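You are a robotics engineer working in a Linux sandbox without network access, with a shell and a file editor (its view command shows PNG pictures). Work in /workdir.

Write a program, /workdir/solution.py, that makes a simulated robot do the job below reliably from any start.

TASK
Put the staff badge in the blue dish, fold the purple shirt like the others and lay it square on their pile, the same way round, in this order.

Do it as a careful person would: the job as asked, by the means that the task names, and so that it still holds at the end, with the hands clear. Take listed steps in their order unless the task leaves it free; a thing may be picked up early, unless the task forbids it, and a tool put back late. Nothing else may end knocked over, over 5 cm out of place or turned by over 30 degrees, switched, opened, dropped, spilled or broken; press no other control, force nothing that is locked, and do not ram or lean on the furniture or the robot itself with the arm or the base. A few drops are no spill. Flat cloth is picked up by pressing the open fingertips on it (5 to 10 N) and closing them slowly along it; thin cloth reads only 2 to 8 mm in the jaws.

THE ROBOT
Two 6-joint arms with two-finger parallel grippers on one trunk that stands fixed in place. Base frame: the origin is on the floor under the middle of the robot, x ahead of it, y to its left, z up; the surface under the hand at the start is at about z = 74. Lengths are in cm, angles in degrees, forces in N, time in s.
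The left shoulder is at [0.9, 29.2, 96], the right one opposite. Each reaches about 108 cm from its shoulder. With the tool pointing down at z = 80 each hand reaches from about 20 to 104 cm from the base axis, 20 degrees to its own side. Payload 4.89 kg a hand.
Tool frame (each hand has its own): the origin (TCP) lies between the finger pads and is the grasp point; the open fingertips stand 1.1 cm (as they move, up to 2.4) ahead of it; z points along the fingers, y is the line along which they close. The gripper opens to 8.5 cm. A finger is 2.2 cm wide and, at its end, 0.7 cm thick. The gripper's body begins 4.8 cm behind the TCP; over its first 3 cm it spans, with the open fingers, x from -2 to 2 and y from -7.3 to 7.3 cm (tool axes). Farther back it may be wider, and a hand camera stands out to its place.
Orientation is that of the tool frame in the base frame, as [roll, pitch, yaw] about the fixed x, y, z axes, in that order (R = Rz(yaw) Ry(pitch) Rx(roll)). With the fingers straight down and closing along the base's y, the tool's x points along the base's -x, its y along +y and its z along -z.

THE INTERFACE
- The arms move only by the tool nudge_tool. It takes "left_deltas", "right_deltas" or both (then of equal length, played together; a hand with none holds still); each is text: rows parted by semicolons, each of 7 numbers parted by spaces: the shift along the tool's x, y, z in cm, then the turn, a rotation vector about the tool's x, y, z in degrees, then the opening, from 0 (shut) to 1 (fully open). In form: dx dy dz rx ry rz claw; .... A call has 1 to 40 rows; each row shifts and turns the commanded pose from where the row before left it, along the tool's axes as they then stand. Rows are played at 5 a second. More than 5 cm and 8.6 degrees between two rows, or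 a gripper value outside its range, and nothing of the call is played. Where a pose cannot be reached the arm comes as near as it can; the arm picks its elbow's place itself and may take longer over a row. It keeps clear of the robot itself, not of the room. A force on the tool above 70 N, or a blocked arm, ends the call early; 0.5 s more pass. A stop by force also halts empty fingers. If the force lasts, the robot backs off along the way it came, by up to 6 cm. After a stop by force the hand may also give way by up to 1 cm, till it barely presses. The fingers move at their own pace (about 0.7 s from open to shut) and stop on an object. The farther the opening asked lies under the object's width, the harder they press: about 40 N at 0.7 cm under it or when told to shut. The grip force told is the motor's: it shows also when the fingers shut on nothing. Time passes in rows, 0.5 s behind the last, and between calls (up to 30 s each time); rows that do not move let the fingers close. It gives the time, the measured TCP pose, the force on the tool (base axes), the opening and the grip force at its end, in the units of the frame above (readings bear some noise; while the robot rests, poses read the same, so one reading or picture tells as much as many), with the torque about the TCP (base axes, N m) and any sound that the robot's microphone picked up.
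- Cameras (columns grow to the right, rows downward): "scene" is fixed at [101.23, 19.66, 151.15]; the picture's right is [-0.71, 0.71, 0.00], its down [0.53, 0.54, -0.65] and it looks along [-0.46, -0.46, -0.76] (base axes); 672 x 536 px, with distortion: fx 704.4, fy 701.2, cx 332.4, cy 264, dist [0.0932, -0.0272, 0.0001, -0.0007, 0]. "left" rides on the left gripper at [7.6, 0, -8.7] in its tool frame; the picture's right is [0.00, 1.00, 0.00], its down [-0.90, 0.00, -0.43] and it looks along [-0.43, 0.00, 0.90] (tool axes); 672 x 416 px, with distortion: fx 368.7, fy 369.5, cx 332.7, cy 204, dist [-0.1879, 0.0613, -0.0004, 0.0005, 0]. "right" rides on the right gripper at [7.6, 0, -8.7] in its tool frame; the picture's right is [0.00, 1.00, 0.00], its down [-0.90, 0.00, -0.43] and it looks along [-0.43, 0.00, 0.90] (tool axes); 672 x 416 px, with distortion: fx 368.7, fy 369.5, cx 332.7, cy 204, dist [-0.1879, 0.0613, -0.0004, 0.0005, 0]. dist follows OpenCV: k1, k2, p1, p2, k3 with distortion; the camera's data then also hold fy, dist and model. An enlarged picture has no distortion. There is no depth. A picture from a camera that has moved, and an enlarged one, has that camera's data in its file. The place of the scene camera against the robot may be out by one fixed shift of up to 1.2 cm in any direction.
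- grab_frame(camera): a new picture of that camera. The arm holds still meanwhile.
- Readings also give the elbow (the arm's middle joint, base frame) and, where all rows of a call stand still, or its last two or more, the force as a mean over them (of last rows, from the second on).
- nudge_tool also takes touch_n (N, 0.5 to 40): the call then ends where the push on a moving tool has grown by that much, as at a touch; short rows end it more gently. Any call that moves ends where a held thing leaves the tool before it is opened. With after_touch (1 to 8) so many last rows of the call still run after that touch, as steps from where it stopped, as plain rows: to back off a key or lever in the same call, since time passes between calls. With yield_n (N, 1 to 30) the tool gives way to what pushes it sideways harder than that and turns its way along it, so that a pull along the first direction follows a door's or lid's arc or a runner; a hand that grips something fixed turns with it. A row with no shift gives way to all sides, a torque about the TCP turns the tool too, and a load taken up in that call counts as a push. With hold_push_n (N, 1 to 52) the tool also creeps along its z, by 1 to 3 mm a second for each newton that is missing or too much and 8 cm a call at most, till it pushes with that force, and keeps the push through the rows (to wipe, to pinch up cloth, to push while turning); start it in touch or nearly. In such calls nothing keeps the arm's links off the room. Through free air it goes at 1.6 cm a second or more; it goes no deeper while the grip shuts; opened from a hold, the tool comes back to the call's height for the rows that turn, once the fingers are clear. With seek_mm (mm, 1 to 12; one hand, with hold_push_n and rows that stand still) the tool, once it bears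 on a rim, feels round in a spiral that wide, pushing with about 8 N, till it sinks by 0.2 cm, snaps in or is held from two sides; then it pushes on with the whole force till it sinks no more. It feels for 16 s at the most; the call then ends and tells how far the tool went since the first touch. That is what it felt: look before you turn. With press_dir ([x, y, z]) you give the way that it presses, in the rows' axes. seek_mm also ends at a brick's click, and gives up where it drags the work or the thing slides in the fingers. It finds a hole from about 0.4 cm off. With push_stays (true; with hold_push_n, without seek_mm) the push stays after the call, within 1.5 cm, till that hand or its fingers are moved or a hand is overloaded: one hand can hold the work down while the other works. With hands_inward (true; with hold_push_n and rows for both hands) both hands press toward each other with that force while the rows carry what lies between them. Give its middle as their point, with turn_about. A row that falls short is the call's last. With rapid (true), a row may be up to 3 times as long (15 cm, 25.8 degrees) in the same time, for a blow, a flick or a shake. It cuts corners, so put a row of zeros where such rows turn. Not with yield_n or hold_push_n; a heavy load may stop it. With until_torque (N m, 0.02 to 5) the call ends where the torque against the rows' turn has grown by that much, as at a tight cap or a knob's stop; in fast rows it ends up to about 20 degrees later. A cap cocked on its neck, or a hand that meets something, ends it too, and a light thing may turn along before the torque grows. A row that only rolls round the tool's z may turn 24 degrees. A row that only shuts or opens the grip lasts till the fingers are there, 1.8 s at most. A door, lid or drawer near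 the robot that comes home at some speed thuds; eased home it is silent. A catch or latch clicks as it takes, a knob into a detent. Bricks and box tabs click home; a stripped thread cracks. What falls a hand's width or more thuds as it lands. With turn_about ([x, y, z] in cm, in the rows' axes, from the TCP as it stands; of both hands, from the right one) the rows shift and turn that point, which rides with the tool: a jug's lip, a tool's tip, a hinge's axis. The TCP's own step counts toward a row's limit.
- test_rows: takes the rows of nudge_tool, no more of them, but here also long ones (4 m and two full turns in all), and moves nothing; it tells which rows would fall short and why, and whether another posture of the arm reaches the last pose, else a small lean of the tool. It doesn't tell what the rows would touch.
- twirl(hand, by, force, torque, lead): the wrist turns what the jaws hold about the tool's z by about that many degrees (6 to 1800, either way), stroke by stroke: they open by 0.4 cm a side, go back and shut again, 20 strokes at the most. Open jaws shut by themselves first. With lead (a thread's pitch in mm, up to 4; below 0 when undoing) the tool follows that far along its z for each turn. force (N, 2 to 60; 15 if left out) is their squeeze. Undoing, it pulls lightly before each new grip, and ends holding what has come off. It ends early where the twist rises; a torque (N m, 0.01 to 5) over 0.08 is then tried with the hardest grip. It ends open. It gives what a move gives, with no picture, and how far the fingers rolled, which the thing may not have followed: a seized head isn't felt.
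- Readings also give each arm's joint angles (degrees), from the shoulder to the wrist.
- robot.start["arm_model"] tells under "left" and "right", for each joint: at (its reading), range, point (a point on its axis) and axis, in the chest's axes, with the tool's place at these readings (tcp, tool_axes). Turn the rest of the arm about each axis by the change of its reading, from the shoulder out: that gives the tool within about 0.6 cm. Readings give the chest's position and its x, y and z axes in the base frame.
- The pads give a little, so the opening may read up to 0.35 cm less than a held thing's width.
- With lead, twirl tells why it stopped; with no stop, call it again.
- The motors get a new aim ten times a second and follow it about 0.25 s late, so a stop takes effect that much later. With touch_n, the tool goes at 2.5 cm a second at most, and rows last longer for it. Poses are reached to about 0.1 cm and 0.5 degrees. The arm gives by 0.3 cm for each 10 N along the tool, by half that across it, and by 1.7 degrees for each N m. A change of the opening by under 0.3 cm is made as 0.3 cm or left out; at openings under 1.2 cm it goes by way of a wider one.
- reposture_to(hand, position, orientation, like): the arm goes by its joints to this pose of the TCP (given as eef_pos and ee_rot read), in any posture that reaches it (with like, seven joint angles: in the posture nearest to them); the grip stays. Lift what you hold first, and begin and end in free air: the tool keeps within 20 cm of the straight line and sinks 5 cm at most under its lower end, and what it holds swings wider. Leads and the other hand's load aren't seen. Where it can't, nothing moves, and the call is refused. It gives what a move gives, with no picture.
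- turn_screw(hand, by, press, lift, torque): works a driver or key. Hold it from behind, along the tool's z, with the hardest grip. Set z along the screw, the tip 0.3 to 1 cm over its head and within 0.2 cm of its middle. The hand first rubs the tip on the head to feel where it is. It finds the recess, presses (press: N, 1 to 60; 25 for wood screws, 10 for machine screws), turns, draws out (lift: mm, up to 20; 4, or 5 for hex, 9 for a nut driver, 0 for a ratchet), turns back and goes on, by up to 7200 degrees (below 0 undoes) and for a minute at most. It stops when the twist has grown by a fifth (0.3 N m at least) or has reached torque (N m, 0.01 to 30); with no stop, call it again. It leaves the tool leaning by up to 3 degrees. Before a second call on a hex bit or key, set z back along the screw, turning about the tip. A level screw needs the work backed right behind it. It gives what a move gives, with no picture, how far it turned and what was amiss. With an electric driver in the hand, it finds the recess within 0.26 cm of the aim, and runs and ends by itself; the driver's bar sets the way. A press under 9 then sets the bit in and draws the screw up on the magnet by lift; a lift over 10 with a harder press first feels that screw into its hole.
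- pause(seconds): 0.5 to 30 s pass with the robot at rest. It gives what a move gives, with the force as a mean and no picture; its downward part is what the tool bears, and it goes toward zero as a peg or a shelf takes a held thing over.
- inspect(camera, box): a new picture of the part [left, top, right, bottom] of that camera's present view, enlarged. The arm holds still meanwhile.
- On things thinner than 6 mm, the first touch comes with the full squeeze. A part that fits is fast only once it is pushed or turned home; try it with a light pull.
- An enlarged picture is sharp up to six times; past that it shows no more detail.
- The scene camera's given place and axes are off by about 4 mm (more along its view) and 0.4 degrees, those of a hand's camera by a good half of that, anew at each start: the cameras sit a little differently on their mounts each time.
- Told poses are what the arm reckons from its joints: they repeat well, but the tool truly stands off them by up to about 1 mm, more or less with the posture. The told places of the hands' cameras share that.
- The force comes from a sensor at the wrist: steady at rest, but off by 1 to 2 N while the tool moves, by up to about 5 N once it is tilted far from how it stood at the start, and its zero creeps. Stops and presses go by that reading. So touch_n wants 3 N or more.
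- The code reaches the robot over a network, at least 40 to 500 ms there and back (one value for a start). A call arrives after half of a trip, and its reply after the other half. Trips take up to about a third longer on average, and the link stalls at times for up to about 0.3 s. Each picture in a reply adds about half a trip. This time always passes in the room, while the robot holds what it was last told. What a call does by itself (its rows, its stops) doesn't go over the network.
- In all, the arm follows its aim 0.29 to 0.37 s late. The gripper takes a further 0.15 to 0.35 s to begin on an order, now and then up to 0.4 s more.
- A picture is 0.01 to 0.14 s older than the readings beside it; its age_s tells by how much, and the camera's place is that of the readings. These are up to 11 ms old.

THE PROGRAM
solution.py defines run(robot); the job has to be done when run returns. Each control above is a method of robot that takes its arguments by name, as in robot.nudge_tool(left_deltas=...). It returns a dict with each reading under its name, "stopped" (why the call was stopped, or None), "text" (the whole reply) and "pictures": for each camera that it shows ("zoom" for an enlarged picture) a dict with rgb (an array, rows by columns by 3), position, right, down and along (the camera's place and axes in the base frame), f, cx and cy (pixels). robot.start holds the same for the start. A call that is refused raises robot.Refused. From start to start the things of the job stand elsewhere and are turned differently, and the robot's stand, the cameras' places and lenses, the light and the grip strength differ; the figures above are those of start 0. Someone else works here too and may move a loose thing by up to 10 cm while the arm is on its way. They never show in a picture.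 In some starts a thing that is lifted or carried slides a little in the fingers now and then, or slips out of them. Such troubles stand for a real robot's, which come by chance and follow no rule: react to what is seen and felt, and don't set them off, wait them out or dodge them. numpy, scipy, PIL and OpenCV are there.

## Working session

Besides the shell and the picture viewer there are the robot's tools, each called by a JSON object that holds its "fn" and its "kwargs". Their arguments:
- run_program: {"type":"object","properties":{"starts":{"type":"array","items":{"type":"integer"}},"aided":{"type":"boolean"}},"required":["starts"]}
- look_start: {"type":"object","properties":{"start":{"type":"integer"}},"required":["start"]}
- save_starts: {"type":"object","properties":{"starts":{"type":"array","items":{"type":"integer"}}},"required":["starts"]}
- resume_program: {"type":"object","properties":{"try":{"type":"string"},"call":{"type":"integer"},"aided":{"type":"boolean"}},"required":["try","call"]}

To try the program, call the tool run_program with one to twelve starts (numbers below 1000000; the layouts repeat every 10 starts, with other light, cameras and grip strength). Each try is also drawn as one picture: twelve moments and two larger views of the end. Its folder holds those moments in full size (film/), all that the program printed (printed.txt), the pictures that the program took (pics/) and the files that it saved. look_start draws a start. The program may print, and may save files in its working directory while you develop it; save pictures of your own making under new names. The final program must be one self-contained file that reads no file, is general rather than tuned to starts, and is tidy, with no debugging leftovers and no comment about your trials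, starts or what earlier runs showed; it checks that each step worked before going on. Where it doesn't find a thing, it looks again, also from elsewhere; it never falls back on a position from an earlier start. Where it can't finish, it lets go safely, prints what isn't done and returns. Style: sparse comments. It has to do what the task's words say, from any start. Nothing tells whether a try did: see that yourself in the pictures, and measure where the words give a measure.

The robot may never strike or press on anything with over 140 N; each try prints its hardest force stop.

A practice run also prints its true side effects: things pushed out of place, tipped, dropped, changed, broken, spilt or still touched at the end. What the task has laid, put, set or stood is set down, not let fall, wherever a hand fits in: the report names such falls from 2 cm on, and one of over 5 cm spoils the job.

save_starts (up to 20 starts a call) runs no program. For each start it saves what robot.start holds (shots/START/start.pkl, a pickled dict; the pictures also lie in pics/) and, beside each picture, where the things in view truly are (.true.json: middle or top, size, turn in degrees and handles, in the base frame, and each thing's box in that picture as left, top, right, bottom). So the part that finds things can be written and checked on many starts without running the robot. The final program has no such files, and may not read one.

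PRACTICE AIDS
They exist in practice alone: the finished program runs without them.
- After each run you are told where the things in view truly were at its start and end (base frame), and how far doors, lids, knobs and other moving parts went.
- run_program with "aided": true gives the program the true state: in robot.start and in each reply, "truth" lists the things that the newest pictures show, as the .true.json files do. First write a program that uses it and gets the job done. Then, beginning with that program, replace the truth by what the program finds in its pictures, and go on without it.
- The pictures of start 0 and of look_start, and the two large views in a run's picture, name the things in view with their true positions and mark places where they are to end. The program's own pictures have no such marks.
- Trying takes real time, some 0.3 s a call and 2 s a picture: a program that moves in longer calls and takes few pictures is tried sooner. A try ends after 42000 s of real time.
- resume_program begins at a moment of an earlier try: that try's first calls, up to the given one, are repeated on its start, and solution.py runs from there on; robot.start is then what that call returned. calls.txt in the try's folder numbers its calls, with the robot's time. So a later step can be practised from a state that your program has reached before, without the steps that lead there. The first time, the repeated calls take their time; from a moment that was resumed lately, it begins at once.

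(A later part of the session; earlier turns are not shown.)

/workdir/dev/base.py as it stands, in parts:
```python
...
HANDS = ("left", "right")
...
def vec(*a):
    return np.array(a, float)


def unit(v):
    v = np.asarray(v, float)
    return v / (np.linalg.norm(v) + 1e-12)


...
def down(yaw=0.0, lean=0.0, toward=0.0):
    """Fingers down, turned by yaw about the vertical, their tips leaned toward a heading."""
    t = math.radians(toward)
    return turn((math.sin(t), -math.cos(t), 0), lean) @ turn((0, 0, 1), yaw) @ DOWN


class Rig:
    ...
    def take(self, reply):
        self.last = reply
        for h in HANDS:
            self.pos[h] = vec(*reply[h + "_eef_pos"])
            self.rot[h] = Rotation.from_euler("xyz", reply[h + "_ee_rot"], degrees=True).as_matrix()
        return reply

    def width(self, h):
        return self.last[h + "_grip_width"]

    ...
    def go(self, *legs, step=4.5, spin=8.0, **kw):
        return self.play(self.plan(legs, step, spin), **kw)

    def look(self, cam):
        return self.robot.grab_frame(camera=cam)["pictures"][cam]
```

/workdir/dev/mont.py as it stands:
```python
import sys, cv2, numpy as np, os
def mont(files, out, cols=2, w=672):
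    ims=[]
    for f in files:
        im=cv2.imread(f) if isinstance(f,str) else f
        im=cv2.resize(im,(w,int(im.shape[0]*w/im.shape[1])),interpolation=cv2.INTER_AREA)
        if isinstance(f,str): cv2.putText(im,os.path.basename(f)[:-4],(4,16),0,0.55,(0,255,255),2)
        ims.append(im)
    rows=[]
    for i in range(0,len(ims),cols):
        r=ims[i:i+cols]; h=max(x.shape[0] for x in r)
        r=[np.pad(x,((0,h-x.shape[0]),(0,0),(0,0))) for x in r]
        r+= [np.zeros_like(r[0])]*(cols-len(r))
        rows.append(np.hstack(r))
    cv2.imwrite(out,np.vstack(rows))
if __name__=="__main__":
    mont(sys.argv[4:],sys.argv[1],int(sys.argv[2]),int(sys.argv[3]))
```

View /workdir/tmp/a.png

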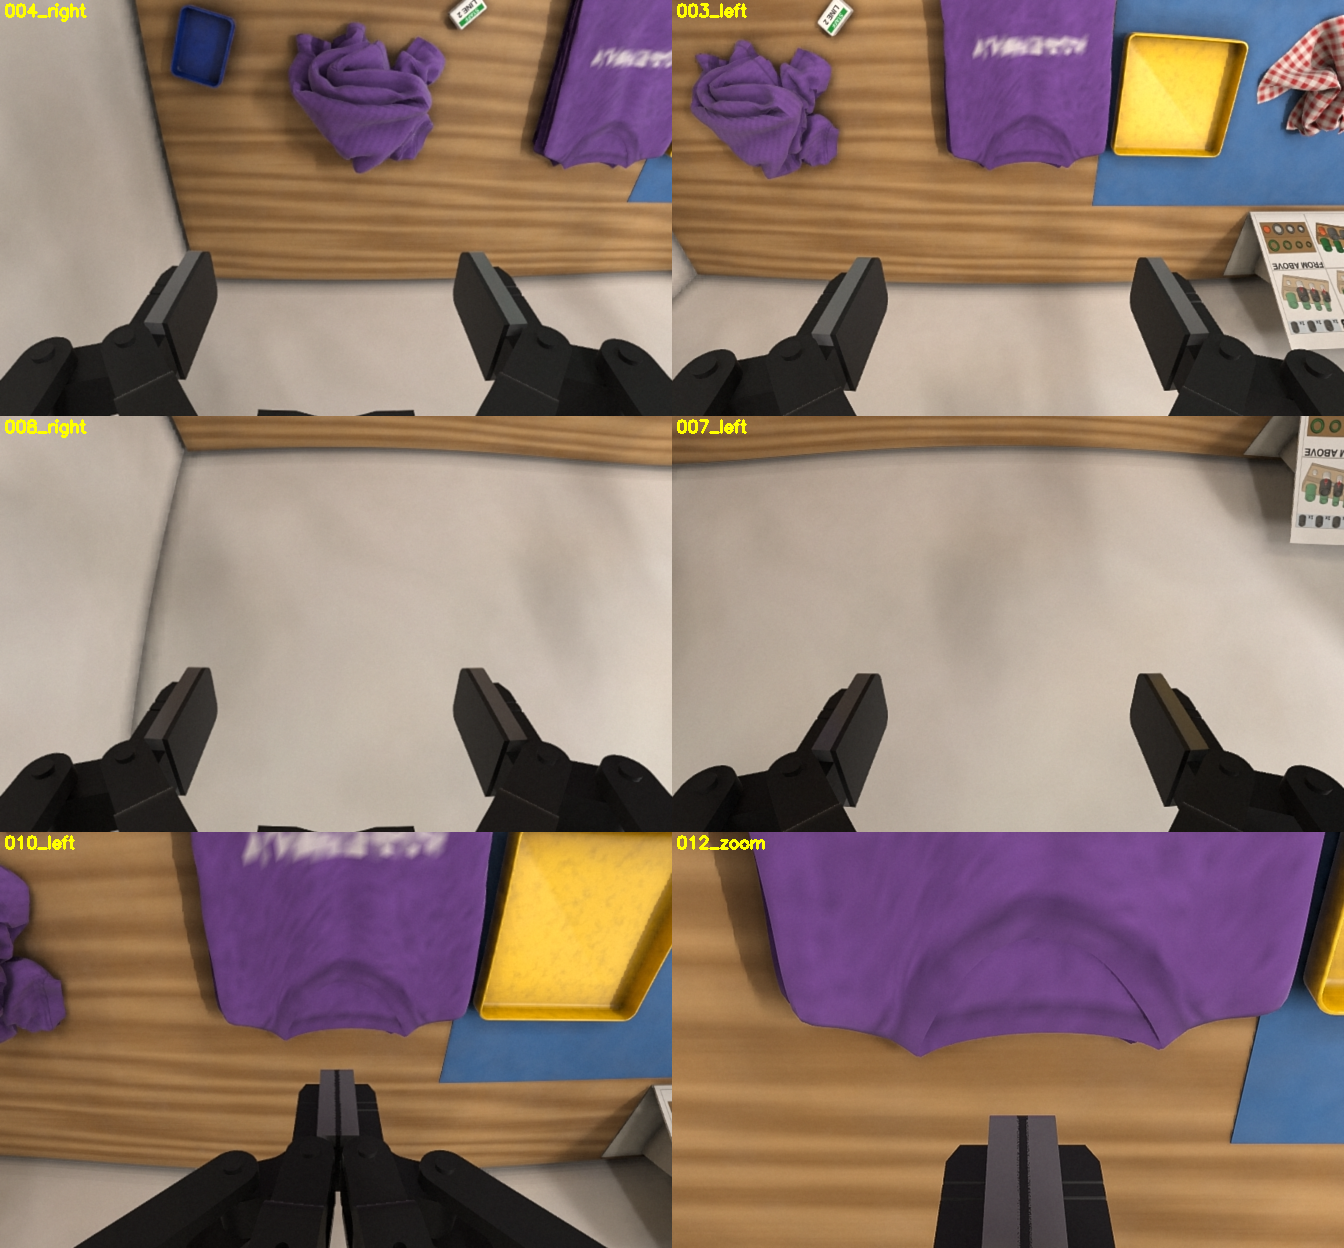

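```bash
cd /workdir; cat > dev/cam.py <<'EOF'
import json, cv2, numpy as np
def load(p):
    p=p[:-4] if p.endswith('.png') else p
    d=json.load(open(p+'.json'))
    d={k:(np.array(v,float) if isinstance(v,list) else v) for k,v in d.items()}
    d['rgb']=cv2.imread(p+'.png')[:,:,::-1].copy()
    return d
def project(pic,P):
    d=np.asarray(P,float)-pic['position']
    z=d@pic['along']; zz=np.maximum(z,1e-3)
    x=d@pic['right']/zz; y=d@pic['down']/zz
    r2=x*x+y*y
    ok=(z>0.5)&(r2<1.9)
    if 'dist' in pic:
        k1,k2,p1,p2,k3=pic['dist']
        f=1+k1*r2+k2*r2*r2+k3*r2**3
        x,y=x*f+2*p1*x*y+p2*(r2+2*x*x), y*f+p1*(r2+2*y*y)+2*p2*x*y
    u=pic['f']*x+pic['cx']; v=pic.get('fy',pic['f'])*y+pic['cy']
    return np.stack([np.where(ok,u,-1e3),np.where(ok,v,-1e3)],-1)
def ortho(pic,z=74.0,x0=45,x1=145,y0=-80,y1=80,s=6,grid=True):
    xs=x1-(np.arange(int((x1-x0)*s))+.5)/s; ys=y1-(np.arange(int((y1-y0)*s))+.5)/s
    P=np.stack(np.broadcast_arrays(xs[:,None],ys[None,:],z),-1)
    uv=project(pic,P).astype(np.float32)
    im=cv2.remap(pic['rgb'],uv[...,0],uv[...,1],cv2.INTER_LINEAR)
    if grid:
        for x in range(int(np.ceil(x0/10))*10,int(x1)+1,10):
            r=int((x1-x)*s); im[r:r+1,::3]=(255,255,255); cv2.putText(im,str(x),(2,r-2),0,.4,(255,255,0),1)
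        for y in range(int(np.ceil(y0/10))*10,int(y1)+1,10):
            c=int((y1-y)*s); im[::3,c:c+1]=(255,255,255); cv2.putText(im,str(y),(c+2,12),0,.4,(255,255,0),1)
    return im
EOF
cd dev; python3 -c "
from cam import *
P='../runs/003_start0/pics/'
a=[ortho(load(P+n)) for n in ['004_right','003_left']]+[ortho(load('../shots/0/pics/000_'+n)) for n in ['right','left']]
cv2.imwrite('../tmp/a.png',np.vstack([np.hstack(a[:2]),np.hstack(a[2:])])[:,:,::-1])
"
```

```text
(no output)
```

View /workdir/tmp/a.png

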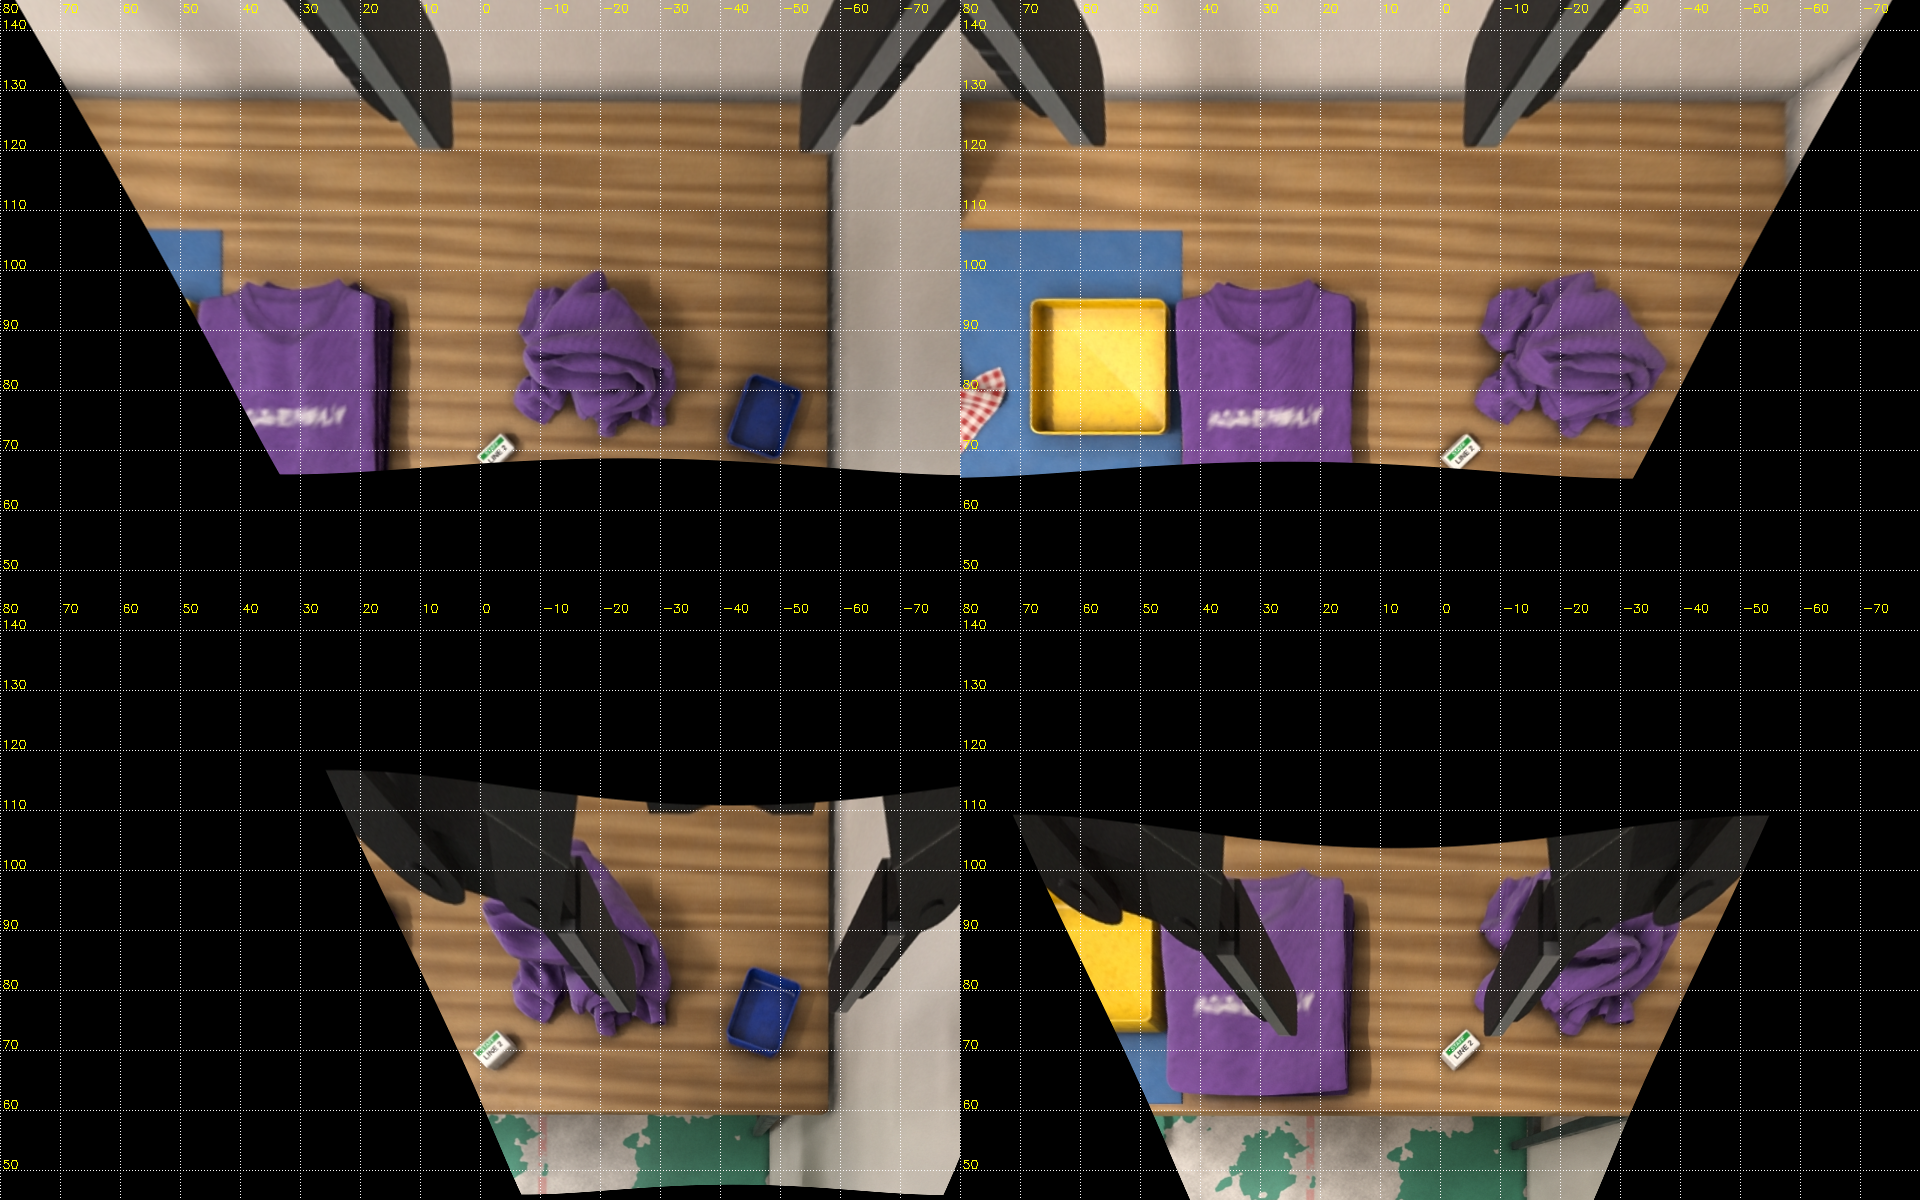

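```bash
cd /workdir; cat > dev/kin.py <<'EOF'
import numpy as np, math
from base import *
def ik(h, p, R, flip=1):
    s = 1 if h == "right" else -1
    M = np.diag([1.0, s, 1.0])
    p = M @ np.asarray(p, float); z = M @ R[:, 2]; x = M @ R[:, 0]
    W = p - 24.2 * z - vec(6, -42, 96)
    rho = math.hypot(W[0], W[1])
    if rho < 14: return None
    r = math.sqrt(rho * rho - 13.4 ** 2)
    q1 = math.atan2(W[1], W[0]) - math.atan2(13.4, r)
    e = vec(math.cos(q1), math.sin(q1), 0); n = vec(-math.sin(q1), math.cos(q1), 0)
    u = flip * unit(np.cross(z, n))
    a, b = r - 10 * u @ e, W[2] - 10 * u[2]
    d = math.hypot(a, b)
    c = (d * d - 42.5 ** 2 - 39.2 ** 2) / (2 * 42.5 * 39.2)
    q3 = math.acos(max(-1, min(1, c)))
    q2 = math.atan2(a, b) - math.atan2(39.2 * math.sin(q3), 42.5 + 39.2 * math.cos(q3))
    phi = math.atan2(-u[2], u @ e)
    q4 = q2 + q3 - phi
    q5 = flip * math.acos(max(-1, min(1, z @ n)))
    q6 = math.atan2(np.cross(-u, x) @ z, -u @ x)
    return dict(q=np.degrees([q1, q2, q3, q4, q5, q6]).round(1), spare=round(81.7 - d,1), w1z=round(96 + b,1))
if __name__ == "__main__":
    import pickle
    for i in range(3):
        d = pickle.load(open(f"../shots/{i}/start.pkl", "rb"))
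        for h in HANDS:
            print(d[h + "_joint angles"], ik(h, d[h + "_eef_pos"], Rotation.from_euler("xyz", d[h + "_ee_rot"], degrees=True).as_matrix()))
    print(ik("right", [80.16, -19.98, 110.01], Rotation.from_euler("xyz", [-179.9, 10.5, -179.9], degrees=True).as_matrix()), [7.0, 32.6, 0.0, 57.1, 100.1, 91.4, 6.8])
    print(ik("left", [79.98, 25.04, 134.97], Rotation.from_euler("xyz", [-179.8, 44.8, 180.0], degrees=True).as_matrix()), [3.5, 17.1, 0.0, 60.5, 122.3, 92.3, 2.5])
    for z in (75, 80, 115):
      for lean in (0, 15, 30, 40, 50, 60, 75,90):
        for x in np.arange(130, 60, -.5):
            k = ik("right", vec(x, -42, z), down(0, lean))
            if k["spare"] > 0.3: break
        print(z, lean, x - 6, k)
    for lean in (0,45,90):
      for x in (40,60,80):
        for z in np.arange(200,60,-1.):
            k = ik("right", vec(x, -15, z), down(0, lean))
            if k and k["spare"] > 0.5: break
        print("height",lean,x,z,k)
EOF
cd dev; python3 kin.py
```

```text
[21.7, 15.0, 0.0, 91.4, 106.5, 90.0, 21.7] {'q': array([ 21.7,  15. ,  91.5, 106.5,  90. ,  21.7]), 'spare': 24.6, 'w1z': np.float64(125.9)}
[-15.0, 3.9, 0.0, 100.7, 104.6, 90.0, -15.0] {'q': array([-15. ,   3.9, 100.7, 104.6,  90. , -15. ]), 'spare': 29.5, 'w1z': np.float64(128.5)}
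[24.5, 17.9, 0.0, 87.4, 105.2, 90.0, 24.4] {'q': array([ 24.5,  17.8,  87.4, 105.3,  90. ,  24.5]), 'spare': 22.6, 'w1z': np.float64(126.1)}
[-9.8, -6.9, 0.0, 110.7, 103.8, 90.0, -9.8] {'q': array([ -9.8,  -6.9, 110.7, 103.8,  90. ,  -9.8]), 'spare': 35.2, 'w1z': np.float64(128.8)}
[19.1, 11.4, 0.0, 92.3, 103.8, 90.0, 19.1] {'q': array([ 19.1,  11.4,  92.3, 103.8,  90. ,  19.1]), 'spare': 25.0, 'w1z': np.float64(128.4)}
[-18.4, 7.4, 0.0, 91.3, 98.7, 90.0, -18.3] {'q': array([-18.3,   7.4,  91.3,  98.7,  90. , -18.3]), 'spare': 24.5, 'w1z': np.float64(132.2)}
{'q': array([  7. ,  32.6,  57.2, 100.1,  91.4,   6.8]), 'spare': 9.9, 'w1z': np.float64(132.0)} [7.0, 32.6, 0.0, 57.1, 100.1, 91.4, 6.8]
{'q': array([  3.5,  17.1,  60.5, 122.3,  92.2,   2.5]), 'spare': 11.1, 'w1z': np.float64(145.1)} [3.5, 17.1, 0.0, 60.5, 122.3, 92.3, 2.5]
75 0 92.0 {'q': array([-8.4, 81. , 14.1, 95.1, 90. , -8.4]), 'spare': 0.6, 'w1z': np.float64(99.2)}
75 15 98.0 {'q': array([ -8.4,  83.4,  14.1, 112.3,  87.8,  -8.1]), 'spare': 0.6, 'w1z': np.float64(95.8)}
75 30 102.5 {'q': array([ -8.5,  85.7,  16.3, 131.8,  85.7,  -7.4]), 'spare': 0.8, 'w1z': np.float64(91.0)}
75 40 105.0 {'q': array([ -8.6,  90.3,  12.4, 142.4,  84.5,  -6.6]), 'spare': 0.5, 'w1z': np.float64(87.2)}
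75 50 106.0 {'q': array([ -8.8,  92.2,  14.8, 156.7,  83.3,  -5.7]), 'spare': 0.7, 'w1z': np.float64(82.9)}
75 60 106.0 {'q': array([ -9.1,  94.6,  16.5, 170.8,  82.2,  -4.6]), 'spare': 0.8, 'w1z': np.float64(78.5)}
75 75 104.5 {'q': array([ -9.5, 101. ,  13.4, 189.3,  80.8,  -2.5]), 'spare': 0.6, 'w1z': np.float64(71.6)}
75 90 100.5 {'q': array([-10.1, 106.7,  11.9, 208.6,  79.9,  -0. ]), 'spare': 0.4, 'w1z': np.float64(65.0)}
80 0 91.5 {'q': array([-8.4, 76.6, 15.8, 92.4, 90. , -8.4]), 'spare': 0.8, 'w1z': np.float64(104.2)}
80 15 98.0 {'q': array([ -8.4,  80.7,  12.3, 107.9,  87.8,  -8.1]), 'spare': 0.5, 'w1z': np.float64(100.8)}
80 30 103.0 {'q': array([ -8.5,  84.1,  12.4, 126.2,  85.8,  -7.4]), 'spare': 0.5, 'w1z': np.float64(96.0)}
80 40 105.5 {'q': array([ -8.6,  87.5,  10.8, 138. ,  84.5,  -6.6]), 'spare': 0.4, 'w1z': np.float64(92.2)}
80 50 106.5 {'q': array([ -8.8,  87.9,  16.4, 153.9,  83.3,  -5.7]), 'spare': 0.8, 'w1z': np.float64(87.9)}
80 60 107.0 {'q': array([ -9. ,  91.3,  15.8, 166.8,  82.2,  -4.5]), 'spare': 0.8, 'w1z': np.float64(83.5)}
80 75 106.0 {'q': array([ -9.3,  98.1,  12. , 184.8,  81. ,  -2.4]), 'spare': 0.4, 'w1z': np.float64(76.6)}
80 90 102.0 {'q': array([ -9.9, 101.2,  15.8, 207. ,  80.1,  -0. ]), 'spare': 0.8, 'w1z': np.float64(70.0)}
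115 0 80.0 {'q': array([-9.6, 52.4, 11.4, 63.8, 90. , -9.6]), 'spare': 0.4, 'w1z': np.float64(139.2)}
115 15 87.5 {'q': array([-9.5, 53. , 15.8, 83.5, 87.6, -9.2]), 'spare': 0.8, 'w1z': np.float64(135.8)}
115 30 95.0 {'q': array([ -9.3,  57.6,  14.3, 101.5,  85.4,  -8.1]), 'spare': 0.6, 'w1z': np.float64(131.0)}
115 40 99.0 {'q': array([ -9.2,  59.6,  16. , 115.3,  84.1,  -7.1]), 'spare': 0.8, 'w1z': np.float64(127.2)}
115 50 102.5 {'q': array([ -9.2,  63.5,  14.8, 127.9,  83. ,  -5.9]), 'spare': 0.7, 'w1z': np.float64(122.9)}
115 60 105.0 {'q': array([ -9.2,  67.2,  14. , 140.9,  82.1,  -4.6]), 'spare': 0.6, 'w1z': np.float64(118.5)}
115 75 106.5 {'q': array([ -9.3,  71.4,  15.7, 161.8,  81. ,  -2.4]), 'spare': 0.8, 'w1z': np.float64(111.6)}
115 90 106.0 {'q': array([ -9.4,  77.5,  12.8, 180.3,  80.6,  -0. ]), 'spare': 0.5, 'w1z': np.float64(105.0)}
height 0 40 146.0 {'q': array([20.5, 13.6, 19.4, 33. , 90. , 20.5]), 'spare': 1.2, 'w1z': np.float64(170.2)}
height 0 60 136.0 {'q': array([13.7, 28.6, 18.1, 46.7, 90. , 13.7]), 'spare': 1.0, 'w1z': np.float64(160.2)}
height 0 80 116.0 {'q': array([10.3, 48.6, 17.2, 65.8, 90. , 10.3]), 'spare': 0.9, 'w1z': np.float64(140.2)}
height 45 40 163.0 {'q': array([ 33.1,   6. ,  19.4,  65.3, 112.7,  24.7]), 'spare': 1.2, 'w1z': np.float64(173.7)}
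height 45 60 158.0 {'q': array([ 19.2,  19.1,  15.9,  78.4, 103.4,  13.8]), 'spare': 0.8, 'w1z': np.float64(168.2)}
height 45 80 146.0 {'q': array([13.1, 35.3, 14.3, 93.8, 99.2,  9.3]), 'spare': 0.6, 'w1z': np.float64(156.1)}
height 90 40 183.0 {'q': array([ 42.2,  11.5,  14.1, 115.6, 132.2,   0. ]), 'spare': 0.6, 'w1z': np.float64(173.0)}
height 90 60 177.0 {'q': array([ 22.7,  18.6,  19.8, 128.4, 112.7,   0. ]), 'spare': 1.2, 'w1z': np.float64(167.0)}
height 90 80 165.0 {'q': array([ 14.8,  34.3,  18.1, 142.4, 104.8,   0. ]), 'spare': 1.0, 'w1z': np.float64(155.0)}
```

```bash
cd /workdir; cat >> dev/base.py <<'EOF'


CAM_AT = vec(7.6, 0, -8.7)
CAM_ROT = np.array([[0, 1, 0], [-0.903, 0, -0.43], [-0.43, 0, 0.903]]).T


def aim(eye, target, fingers=(0, 0, 1)):
    """Tool pose that puts the hand camera at eye, looking at target, the fingers on the given side of the picture."""
    a = unit(np.subtract(target, eye))
    d = unit(np.subtract(fingers, a * (a @ np.asarray(fingers, float))))
    r = Rotation.from_matrix(np.column_stack([np.cross(d, a), d, a]) @ CAM_ROT.T).as_matrix()
    return np.asarray(eye, float) - r @ CAM_AT, r
EOF
cat > dev/dbg.py <<'EOF'

T0 = time.time()
def rep(g, tag):
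    r = g.last
    s = "%s real=%.0f t=%.1f" % (tag, time.time() - T0, r["t"])
    for h in HANDS:
        s += " | %s %s w=%.2f F=%s" % (h[0], np.round(g.pos[h], 1), g.width(h), r[h + "_wrist_force"])
    if r["stopped"]: s += " STOP " + str(r["stopped"])
    for l in r["text"].split("\n"):
        if l.split(":")[0] not in ("t", "chest position", "chest axes") and not l.startswith(("left_", "right_")) and "joints allow" not in l:
            s += " ## " + l[:200]
    print(s, flush=True)
def tru(g, reply=None):
    reply = reply or g.last
    for t in reply.get("truth", []):
        if t["name"] == "purple work shirt":
            print("   truth", {k: t[k] for k in t if k not in ("name", "box")}, flush=True)
            return t
EOF
cat > dev/e2.py <<'EOF'

def run(robot):
    g = Rig(robot)
    view = aim(vec(60, 38, 118), vec(72, -20, 110))
    g.go({"right": (vec(85, -22, 95), down(0), 0.7), "left": (vec(60, 30, 115),)}); rep(g, "above")
    g.go({"left": view}); rep(g, "view")
    g.go({"right": (vec(85, -22, 81),)}, step=3); rep(g, "down")
    g.go({"right": (None, None, 0.0), "n": 4}); rep(g, "shut")
    g.look("right")
    g.go({"right": (vec(82, -20, 112), down(0, 15))}); rep(g, "lift")
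    tru(g, robot.grab_frame(camera="left"))
    g.go({"right": (vec(68, -18, 165), down(0, 80))}); rep(g, "lift")
    tru(g, robot.grab_frame(camera="left"))
    g.take(robot.pause(seconds=2)); rep(g, "pause")
    tru(g, robot.grab_frame(camera="left"))
    g.look("scene"); g.look("right")
EOF
cat dev/base.py dev/dbg.py dev/e2.py > solution.py; cd dev; python3 -c "
from kin import *
v=aim(vec(60, 38, 118), vec(72, -20, 110)); print(v, ik('left',*v))"
```

```text
(array([ 62.31782724,  26.79716833, 119.60444362]), array([[-0.11080843,  0.97926042,  0.16961876],
       [ 0.53557406,  0.2026056 , -0.819824  ],
       [-0.83718691,  0.        , -0.54691688]])) {'q': array([ -19.9,    2.5,   92.6,   82.8,   34. , -104.8]), 'spare': 25.2, 'w1z': np.float64(135.0)}
```

{"fn": "run_program", "kwargs": {"starts": [0], "aided": true}}

```text
start 0: the program ran to its end; ended at 27 s after 13 calls; force stops 0; side effects: ws tee is still touched; picture: runs/004_start0/film.png
truly, at the start (base frame, cm): staff badge middle [69.8, -3.2, 74.8], turned -46.0 degrees; dish top [75.6, -47.1, 74.4], turned -110.0 degrees; purple work shirt middle [84.8, -19.8, 77.7], its own corners (two of the hem, then the upper outer ends) [[75.0, -23.8, 74.2], [84.3, -16.5, 74.3], [75.7, -8.5, 74.1], [80.0, -25.5, 74.1]], the middle of its top edge [95.5, -9.6, 74.2], 14% lying open; blue dish middle [75.6, -47.1, 75.2], turned -110.0 degrees; folded purple shirt middle [79.7, 28.9, 76.9], turned -89.0 degrees; folded purple shirt middle [81.5, 28.2, 74.9], turned -91.0 degrees
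truly, at the end (base frame, cm): staff badge middle [69.8, -3.2, 74.8], turned -46.0 degrees; dish top [75.6, -47.1, 74.4], turned -110.0 degrees; purple work shirt middle [72.6, -17.7, 147.8], its own corners (two of the hem, then the upper outer ends) [[69.2, -22.9, 137.4], [72.4, -19.1, 131.8], [75.2, -8.8, 126.1], [70.8, -24.9, 136.3]], the middle of its top edge [84.1, -16.2, 141.5], 9% lying open
above real=6 t=3.3 | l [ 60.  30. 115.] w=8.51 F=[0.0, -0.1, 0.5] | r [ 85.  -22.1  95. ] w=5.96 F=[-0.7, 0.5, 0.0]
view real=12 t=6.5 | l [ 62.3  26.8 119.6] w=8.51 F=[1.3, -1.2, 0.2] | r [ 85.  -22.1  95. ] w=5.96 F=[-0.5, -0.5, 0.0]
down real=40 t=8.3 | l [ 62.3  26.8 119.6] w=8.51 F=[1.9, -0.6, 0.0] | r [ 85.  -21.9  81.1] w=5.96 F=[-0.2, -0.1, 2.2]
shut real=336 t=17.1 | l [ 62.3  26.8 119.6] w=8.51 F=[1.7, -0.6, -0.3] | r [ 85.  -22.   81.1] w=0.64 F=[-0.3, -0.4, 1.9]
lift real=414 t=20.5 | l [ 62.3  26.8 119.6] w=8.51 F=[1.7, -1.1, 0.8] | r [ 82.  -20.  111.9] w=0.64 F=[-1.0, -0.3, -1.7]
   truth {'centre': [85.0, -19.7, 91.3], 'corners': [[81.9, -8.8, 74.1], [75.5, -22.9, 88.6], [92.6, -30.4, 84.9], [96.2, -19.3, 83.8]], 'top_z': 112.0, 'own_corners': [[80.7, -24.8, 80.8], [84.0, -20.7, 75.2], [80.9, -9.7, 74.1], [83.4, -26.9, 79.8]], 'lies_open': 0.1, 'neck': [96.2, -19.3, 83.8]}
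lift real=491 t=24.1 | l [ 62.3  26.8 119.6] w=8.51 F=[1.6, -0.8, 0.5] | r [ 68.  -17.9 165. ] w=0.64 F=[0.8, -2.4, -1.8]
   truth {'centre': [72.6, -17.8, 147.9], 'corners': [[69.5, -8.3, 129.6], [63.8, -21.8, 142.5], [79.9, -28.7, 141.8], [84.1, -16.0, 141.6]], 'top_z': 167.8, 'own_corners': [[69.4, -23.0, 137.5], [72.5, -19.3, 131.8], [74.6, -9.2, 126.0], [71.0, -24.9, 136.3]], 'lies_open': 0.09, 'neck': [84.1, -16.0, 141.6]}
pause real=562 t=26.9 | l [ 62.3  26.8 119.6] w=8.51 F=[1.6, -0.9, 0.4] | r [ 68. -18. 165.] w=0.64 F=[1.2, -2.7, -1.9]
   truth {'centre': [72.6, -17.7, 147.8], 'corners': [[69.9, -8.0, 129.6], [63.7, -21.5, 142.5], [79.6, -28.8, 141.7], [84.4, -17.0, 141.9]], 'top_z': 167.8, 'own_corners': [[69.2, -22.9, 137.4], [72.4, -19.1, 131.8], [75.1, -8.9, 126.1], [70.8, -24.9, 136.3]], 'lies_open': 0.09, 'neck': [84.0, -16.1, 141.5]}
```

```bash
cd /workdir; P=runs/004_start0/pics; ls $P; python3 dev/mont.py tmp/a.png 2 672 $P/00[5-9]*.png $P/01*.png; cat runs/004_start0/calls.txt
```

```text
000_left.json
000_left.png
000_right.json
000_right.png
000_scene.json
000_scene.png
007_right.json
007_right.png
009_left.json
009_left.png
012_left.json
012_left.png
014_left.json
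014_left.png
015_scene.json
015_scene.png
016_right.json
016_right.png
1 3.3 s nudge_tool
2 6.5 s nudge_tool
3 8.3 s nudge_tool
4 17.1 s nudge_tool
5 17.3 s grab_frame
6 20.5 s nudge_tool
7 20.6 s grab_frame
8 24.1 s nudge_tool
9 24.2 s grab_frame
10 26.9 s pause
11 27.0 s grab_frame
12 27.2 s grab_frame
13 27.4 s grab_frame
```

View /workdir/tmp/a.png

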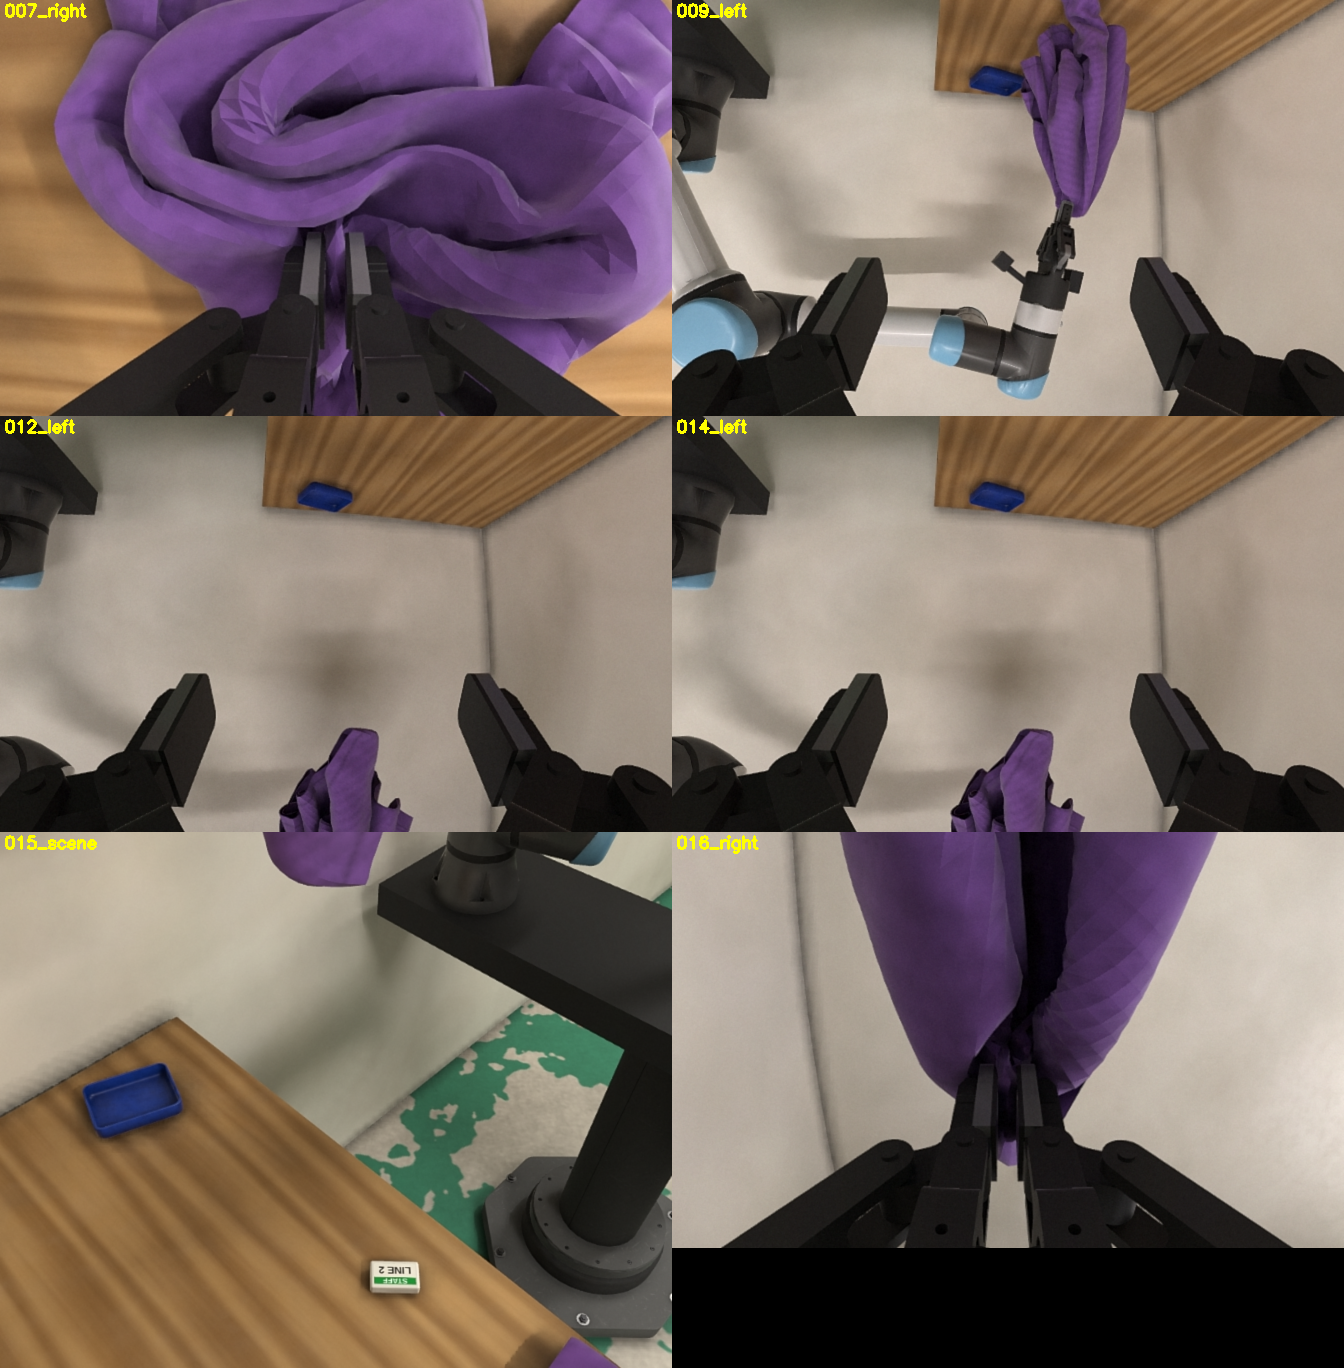

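```bash
cd /workdir; cat >> dev/base.py <<'EOF'


def facing(heading, lean, roll=0.0):
    """Tool leaned from straight down toward a heading, its jaws level at roll 0."""
    return down(heading + roll, lean, heading)
EOF
cat > dev/chk.py <<'EOF'
from kin import *
for h,s in (("left",1),("right",-1)):
    print(h, "hang", ik(h, vec(46,0,172), facing(-s*25,90)))
    for eye in (vec(25,s*48,125), vec(55,s*55,125), vec(82,s*42,125)):
        for f in (1,-1):
            a=unit(vec(46,0,125)-eye); side=np.cross(a,(0,0,1))*f*s
            p,r=aim(eye,vec(46,0,125),side)
            print(eye,f,p.round(),r[:,2].round(2),ik(h,p,r))
    for hd in (20,35,50):
      for lean in (45,60,75):
        print(hd,lean,ik(h, vec(46,0,85), facing(-s*hd,lean)))
EOF
cd dev; python3 chk.py
```

```text
left hang {'q': array([ 38.9,   3.6,  49.4, 143. , 103.9,   0. ]), 'spare': 7.5, 'w1z': np.float64(162.0)}
[ 25.  48. 125.] 1 [ 27.  37. 125.] [ 0.76 -0.65  0.  ] None
[ 25.  48. 125.] -1 [ 32.  39. 125.] [-0.03 -1.   -0.  ] {'q': array([-61. , -10. , 104.2,   4.2,  62.8, -90. ]), 'spare': 31.4, 'w1z': np.float64(135.0)}
[ 55.  55. 125.] 1 [ 50.  45. 125.] [ 0.28 -0.96  0.  ] {'q': array([-51.7,   5.8,  89. ,   4.8,  35.6,  90. ]), 'spare': 23.4, 'w1z': np.float64(135.0)}
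[ 55.  55. 125.] -1 [ 56.  44. 125.] [-0.57 -0.82 -0.  ] {'q': array([-29.9,  40.5,  39.7,  -9.8,  64.7, -90. ]), 'spare': 4.9, 'w1z': np.float64(135.0)}
[ 82.  42. 125.] 1 [ 72.  36. 125.] [-0.26 -0.97  0.  ] {'q': array([-23.5,  62. ,   0. , -28. ,  38.6,  90. ]), 'spare': -1.5, 'w1z': np.float64(135.0)}
[ 82.  42. 125.] -1 [ 77.  32. 125.] [-0.91 -0.41  0.  ] {'q': array([ -7.9,  67.1,   0. , -22.9,  73.9, -90. ]), 'spare': -18.5, 'w1z': np.float64(135.0)}
20 45 {'q': array([ 38.5,  30.8, 131.1, 205.4, 103. ,  13.3]), 'spare': 47.7, 'w1z': np.float64(95.2)}
20 60 {'q': array([ 40.3,  42.1, 131.6, 232.1, 107.5,  10.5]), 'spare': 48.1, 'w1z': np.float64(88.6)}
20 75 {'q': array([ 41.7,  54.2, 127.5, 255.6, 110.9,   5.9]), 'spare': 45.4, 'w1z': np.float64(81.7)}
35 45 {'q': array([ 32.2,  30.1, 134. , 209.1,  88. ,  -2. ]), 'spare': 49.6, 'w1z': np.float64(95.0)}
35 60 {'q': array([ 31.9,  42. , 135.4, 237.3,  87.3,  -1.6]), 'spare': 50.6, 'w1z': np.float64(88.4)}
35 75 {'q': array([ 31.6,  54.7, 131.9, 261.6,  86.8,  -0.9]), 'spare': 48.3, 'w1z': np.float64(81.6)}
50 45 {'q': array([ 25.8,  29.2, 135.2, 206.7,  73.1, -17.6]), 'spare': 50.4, 'w1z': np.float64(95.4)}
50 60 {'q': array([ 23.2,  41.4, 137. , 235.5,  67. , -14.2]), 'spare': 51.6, 'w1z': np.float64(88.7)}
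50 75 {'q': array([ 21.3,  54.8, 133.5, 261.3,  62.3,  -8.1]), 'spare': 49.3, 'w1z': np.float64(81.7)}
right hang {'q': array([ 38.9,   3.6,  49.4, 143. , 103.9,   0. ]), 'spare': 7.5, 'w1z': np.float64(162.0)}
[ 25. -48. 125.] 1 [ 27. -37. 125.] [0.76 0.65 0.  ] None
[ 25. -48. 125.] -1 [ 32. -39. 125.] [-0.03  1.   -0.  ] {'q': array([-61. , -10. , 104.2,   4.2,  62.8, -90. ]), 'spare': 31.4, 'w1z': np.float64(135.0)}
[ 55. -55. 125.] 1 [ 50. -45. 125.] [0.28 0.96 0.  ] {'q': array([-51.7,   5.8,  89. ,   4.8,  35.6,  90. ]), 'spare': 23.4, 'w1z': np.float64(135.0)}
[ 55. -55. 125.] -1 [ 56. -44. 125.] [-0.57  0.82  0.  ] {'q': array([-29.9,  40.5,  39.7,  -9.8,  64.7, -90. ]), 'spare': 4.9, 'w1z': np.float64(135.0)}
[ 82. -42. 125.] 1 [ 72. -36. 125.] [-0.26  0.97  0.  ] {'q': array([-23.5,  62. ,   0. , -28. ,  38.6,  90. ]), 'spare': -1.5, 'w1z': np.float64(135.0)}
[ 82. -42. 125.] -1 [ 77. -32. 125.] [-0.91  0.41  0.  ] {'q': array([ -7.9,  67.1,   0. , -22.9,  73.9, -90. ]), 'spare': -18.5, 'w1z': np.float64(135.0)}
20 45 {'q': array([ 38.5,  30.8, 131.1, 205.4, 103. ,  13.3]), 'spare': 47.7, 'w1z': np.float64(95.2)}
20 60 {'q': array([ 40.3,  42.1, 131.6, 232.1, 107.5,  10.5]), 'spare': 48.1, 'w1z': np.float64(88.6)}
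20 75 {'q': array([ 41.7,  54.2, 127.5, 255.6, 110.9,   5.9]), 'spare': 45.4, 'w1z': np.float64(81.7)}
35 45 {'q': array([ 32.2,  30.1, 134. , 209.1,  88. ,  -2. ]), 'spare': 49.6, 'w1z': np.float64(95.0)}
35 60 {'q': array([ 31.9,  42. , 135.4, 237.3,  87.3,  -1.6]), 'spare': 50.6, 'w1z': np.float64(88.4)}
35 75 {'q': array([ 31.6,  54.7, 131.9, 261.6,  86.8,  -0.9]), 'spare': 48.3, 'w1z': np.float64(81.6)}
50 45 {'q': array([ 25.8,  29.2, 135.2, 206.7,  73.1, -17.6]), 'spare': 50.4, 'w1z': np.float64(95.4)}
50 60 {'q': array([ 23.2,  41.4, 137. , 235.5,  67. , -14.2]), 'spare': 51.6, 'w1z': np.float64(88.7)}
50 75 {'q': array([ 21.3,  54.8, 133.5, 261.3,  62.3,  -8.1]), 'spare': 49.3, 'w1z': np.float64(81.7)}
```

```bash
cd /workdir; cat > dev/chk.py <<'EOF'
from kin import *
print(ik("right", vec(62,-8,172), facing(20,90)), ik("left", vec(62,15,172), facing(-20,90)))
for h,s,tg,eyes in (("left",1,vec(62,-8,125),[vec(36,25,125),vec(55,48,125),vec(75,42,125)]),("right",-1,vec(62,15,125),[vec(36,-15,125),vec(48,-25,125),vec(62,-28,125)])):
    for eye in eyes:
        for f in (1,0,-1):
            a=unit(tg-eye); side=np.cross(a,(0,0,1))*f*s if f else (0,0,1)
            p,r=aim(eye,tg,side)
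            print(h,eye,f,p.round(),r[:,2].round(2),ik(h,p,r))
EOF
cd dev; python3 chk.py
```

```text
{'q': array([ 19.1,  12.6,  38.7, 141.3,  89.1,   0. ]), 'spare': 4.6, 'w1z': np.float64(162.0)} {'q': array([  8.8,   6.1,  46.6, 142.7,  78.8,   0. ]), 'spare': 6.6, 'w1z': np.float64(162.0)}
left [ 36.  25. 125.] 1 [ 40.  14. 125.] [ 0.9  -0.44  0.  ] {'q': array([ 13.9, -24.2, 144.5, 210.3,  77.6, -90. ]), 'spare': 56.6, 'w1z': np.float64(115.0)}
left [ 36.  25. 125.] 0 [ 43.  16. 128.] [ 0.56 -0.71 -0.43] {'q': array([-12.4, -37. , 124.3, 129.8,  35.6, -41.6]), 'spare': 43.4, 'w1z': np.float64(131.8)}
left [ 36.  25. 125.] -1 [ 45.  18. 125.] [ 0.22 -0.98 -0.  ] {'q': array([-22.9, -10.7, 104.7,   4. ,  10.1, -90. ]), 'spare': 31.7, 'w1z': np.float64(135.0)}
left [ 55.  48. 125.] 1 [ 53.  37. 125.] [ 0.54 -0.84 -0.  ] {'q': array([-44.6,  -5.6, 100.5,   4.8,  12. ,  90. ]), 'spare': 29.4, 'w1z': np.float64(135.0)}
left [ 55.  48. 125.] 0 [ 56.  37. 128.] [ 0.11 -0.9  -0.43] {'q': array([ -34.6,    4. ,   75.6,   35.4,   36.8, -140.5]), 'spare': 17.1, 'w1z': np.float64(145.5)}
left [ 55.  48. 125.] -1 [ 59.  37. 125.] [-0.31 -0.95  0.  ] {'q': array([-28.8,  33.3,  51.7,  -5.1,  47.2, -90. ]), 'spare': 8.2, 'w1z': np.float64(135.0)}
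left [ 75.  42. 125.] 1 [ 69.  32. 125.] [ 0.19 -0.98  0.  ] {'q': array([-26.1,  27.3,  60.8,  -1.8,  15.2,  90. ]), 'spare': 11.2, 'w1z': np.float64(135.0)}
left [ 75.  42. 125.] 0 [ 72.  31. 128.] [-0.23 -0.87 -0.43] {'q': array([ -18.9,   52.2,    0. ,    3. ,   41.1, -147. ]), 'spare': -0.1, 'w1z': np.float64(146.1)}
left [ 75.  42. 125.] -1 [ 75.  30. 125.] [-0.64 -0.77 -0.  ] {'q': array([-13.8,  65.1,   0. , -24.9,  53.8, -90. ]), 'spare': -10.9, 'w1z': np.float64(135.0)}
right [ 36. -15. 125.] 1 [ 41.  -5. 125.] [0.92 0.4  0.  ] {'q': array([ 39.3,  -5.5, 132. , 216.5, 105.7, -90. ]), 'spare': 48.3, 'w1z': np.float64(115.0)}
right [ 36. -15. 125.] 0 [ 43.  -7. 128.] [ 0.59  0.68 -0.43] {'q': array([ 12.7, -24.2, 121.3, 156.5,  57.6, -17.6]), 'spare': 41.6, 'w1z': np.float64(129.9)}
right [ 36. -15. 125.] -1 [ 46.  -9. 125.] [0.27 0.96 0.  ] {'q': array([ -5.9,   0.8, 126. , 216.8,   9.5,  90. ]), 'spare': 44.5, 'w1z': np.float64(115.0)}
right [ 48. -25. 125.] 1 [ 49. -13. 125.] [0.7  0.71 0.  ] {'q': array([ -4.7,  -9.7, 135.4, 215.7,  40.1, -90. ]), 'spare': 50.6, 'w1z': np.float64(115.0)}
right [ 48. -25. 125.] 0 [ 52. -15. 128.] [ 0.3   0.85 -0.43] {'q': array([ -9.9, -16.3, 108.5, 111.1,  27. , -69. ]), 'spare': 33.9, 'w1z': np.float64(135.3)}
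right [ 48. -25. 125.] -1 [ 55. -16. 125.] [-0.11  0.99 -0.  ] {'q': array([-12.5,  14.1,  79.1,   3.2,  18.6, -90. ]), 'spare': 18.7, 'w1z': np.float64(135.0)}
right [ 62. -28. 125.] 1 [ 59. -17. 125.] [0.43 0.9  0.  ] {'q': array([-13.9,  11.5, 113.8, 215.3,  11.5, -90. ]), 'spare': 37.0, 'w1z': np.float64(115.0)}
right [ 62. -28. 125.] 0 [ 62. -17. 128.] [-0.    0.9  -0.43] {'q': array([ -10.5,    8.3,   75.8,   63.2,   27.4, -113.3]), 'spare': 17.2, 'w1z': np.float64(142.1)}
right [ 62. -28. 125.] -1 [ 65. -17. 125.] [-0.43  0.9   0.  ] {'q': array([ -8.4,  45.2,  31.4, -13.4,  33.9, -90. ]), 'spare': 3.0, 'w1z': np.float64(135.0)}
```

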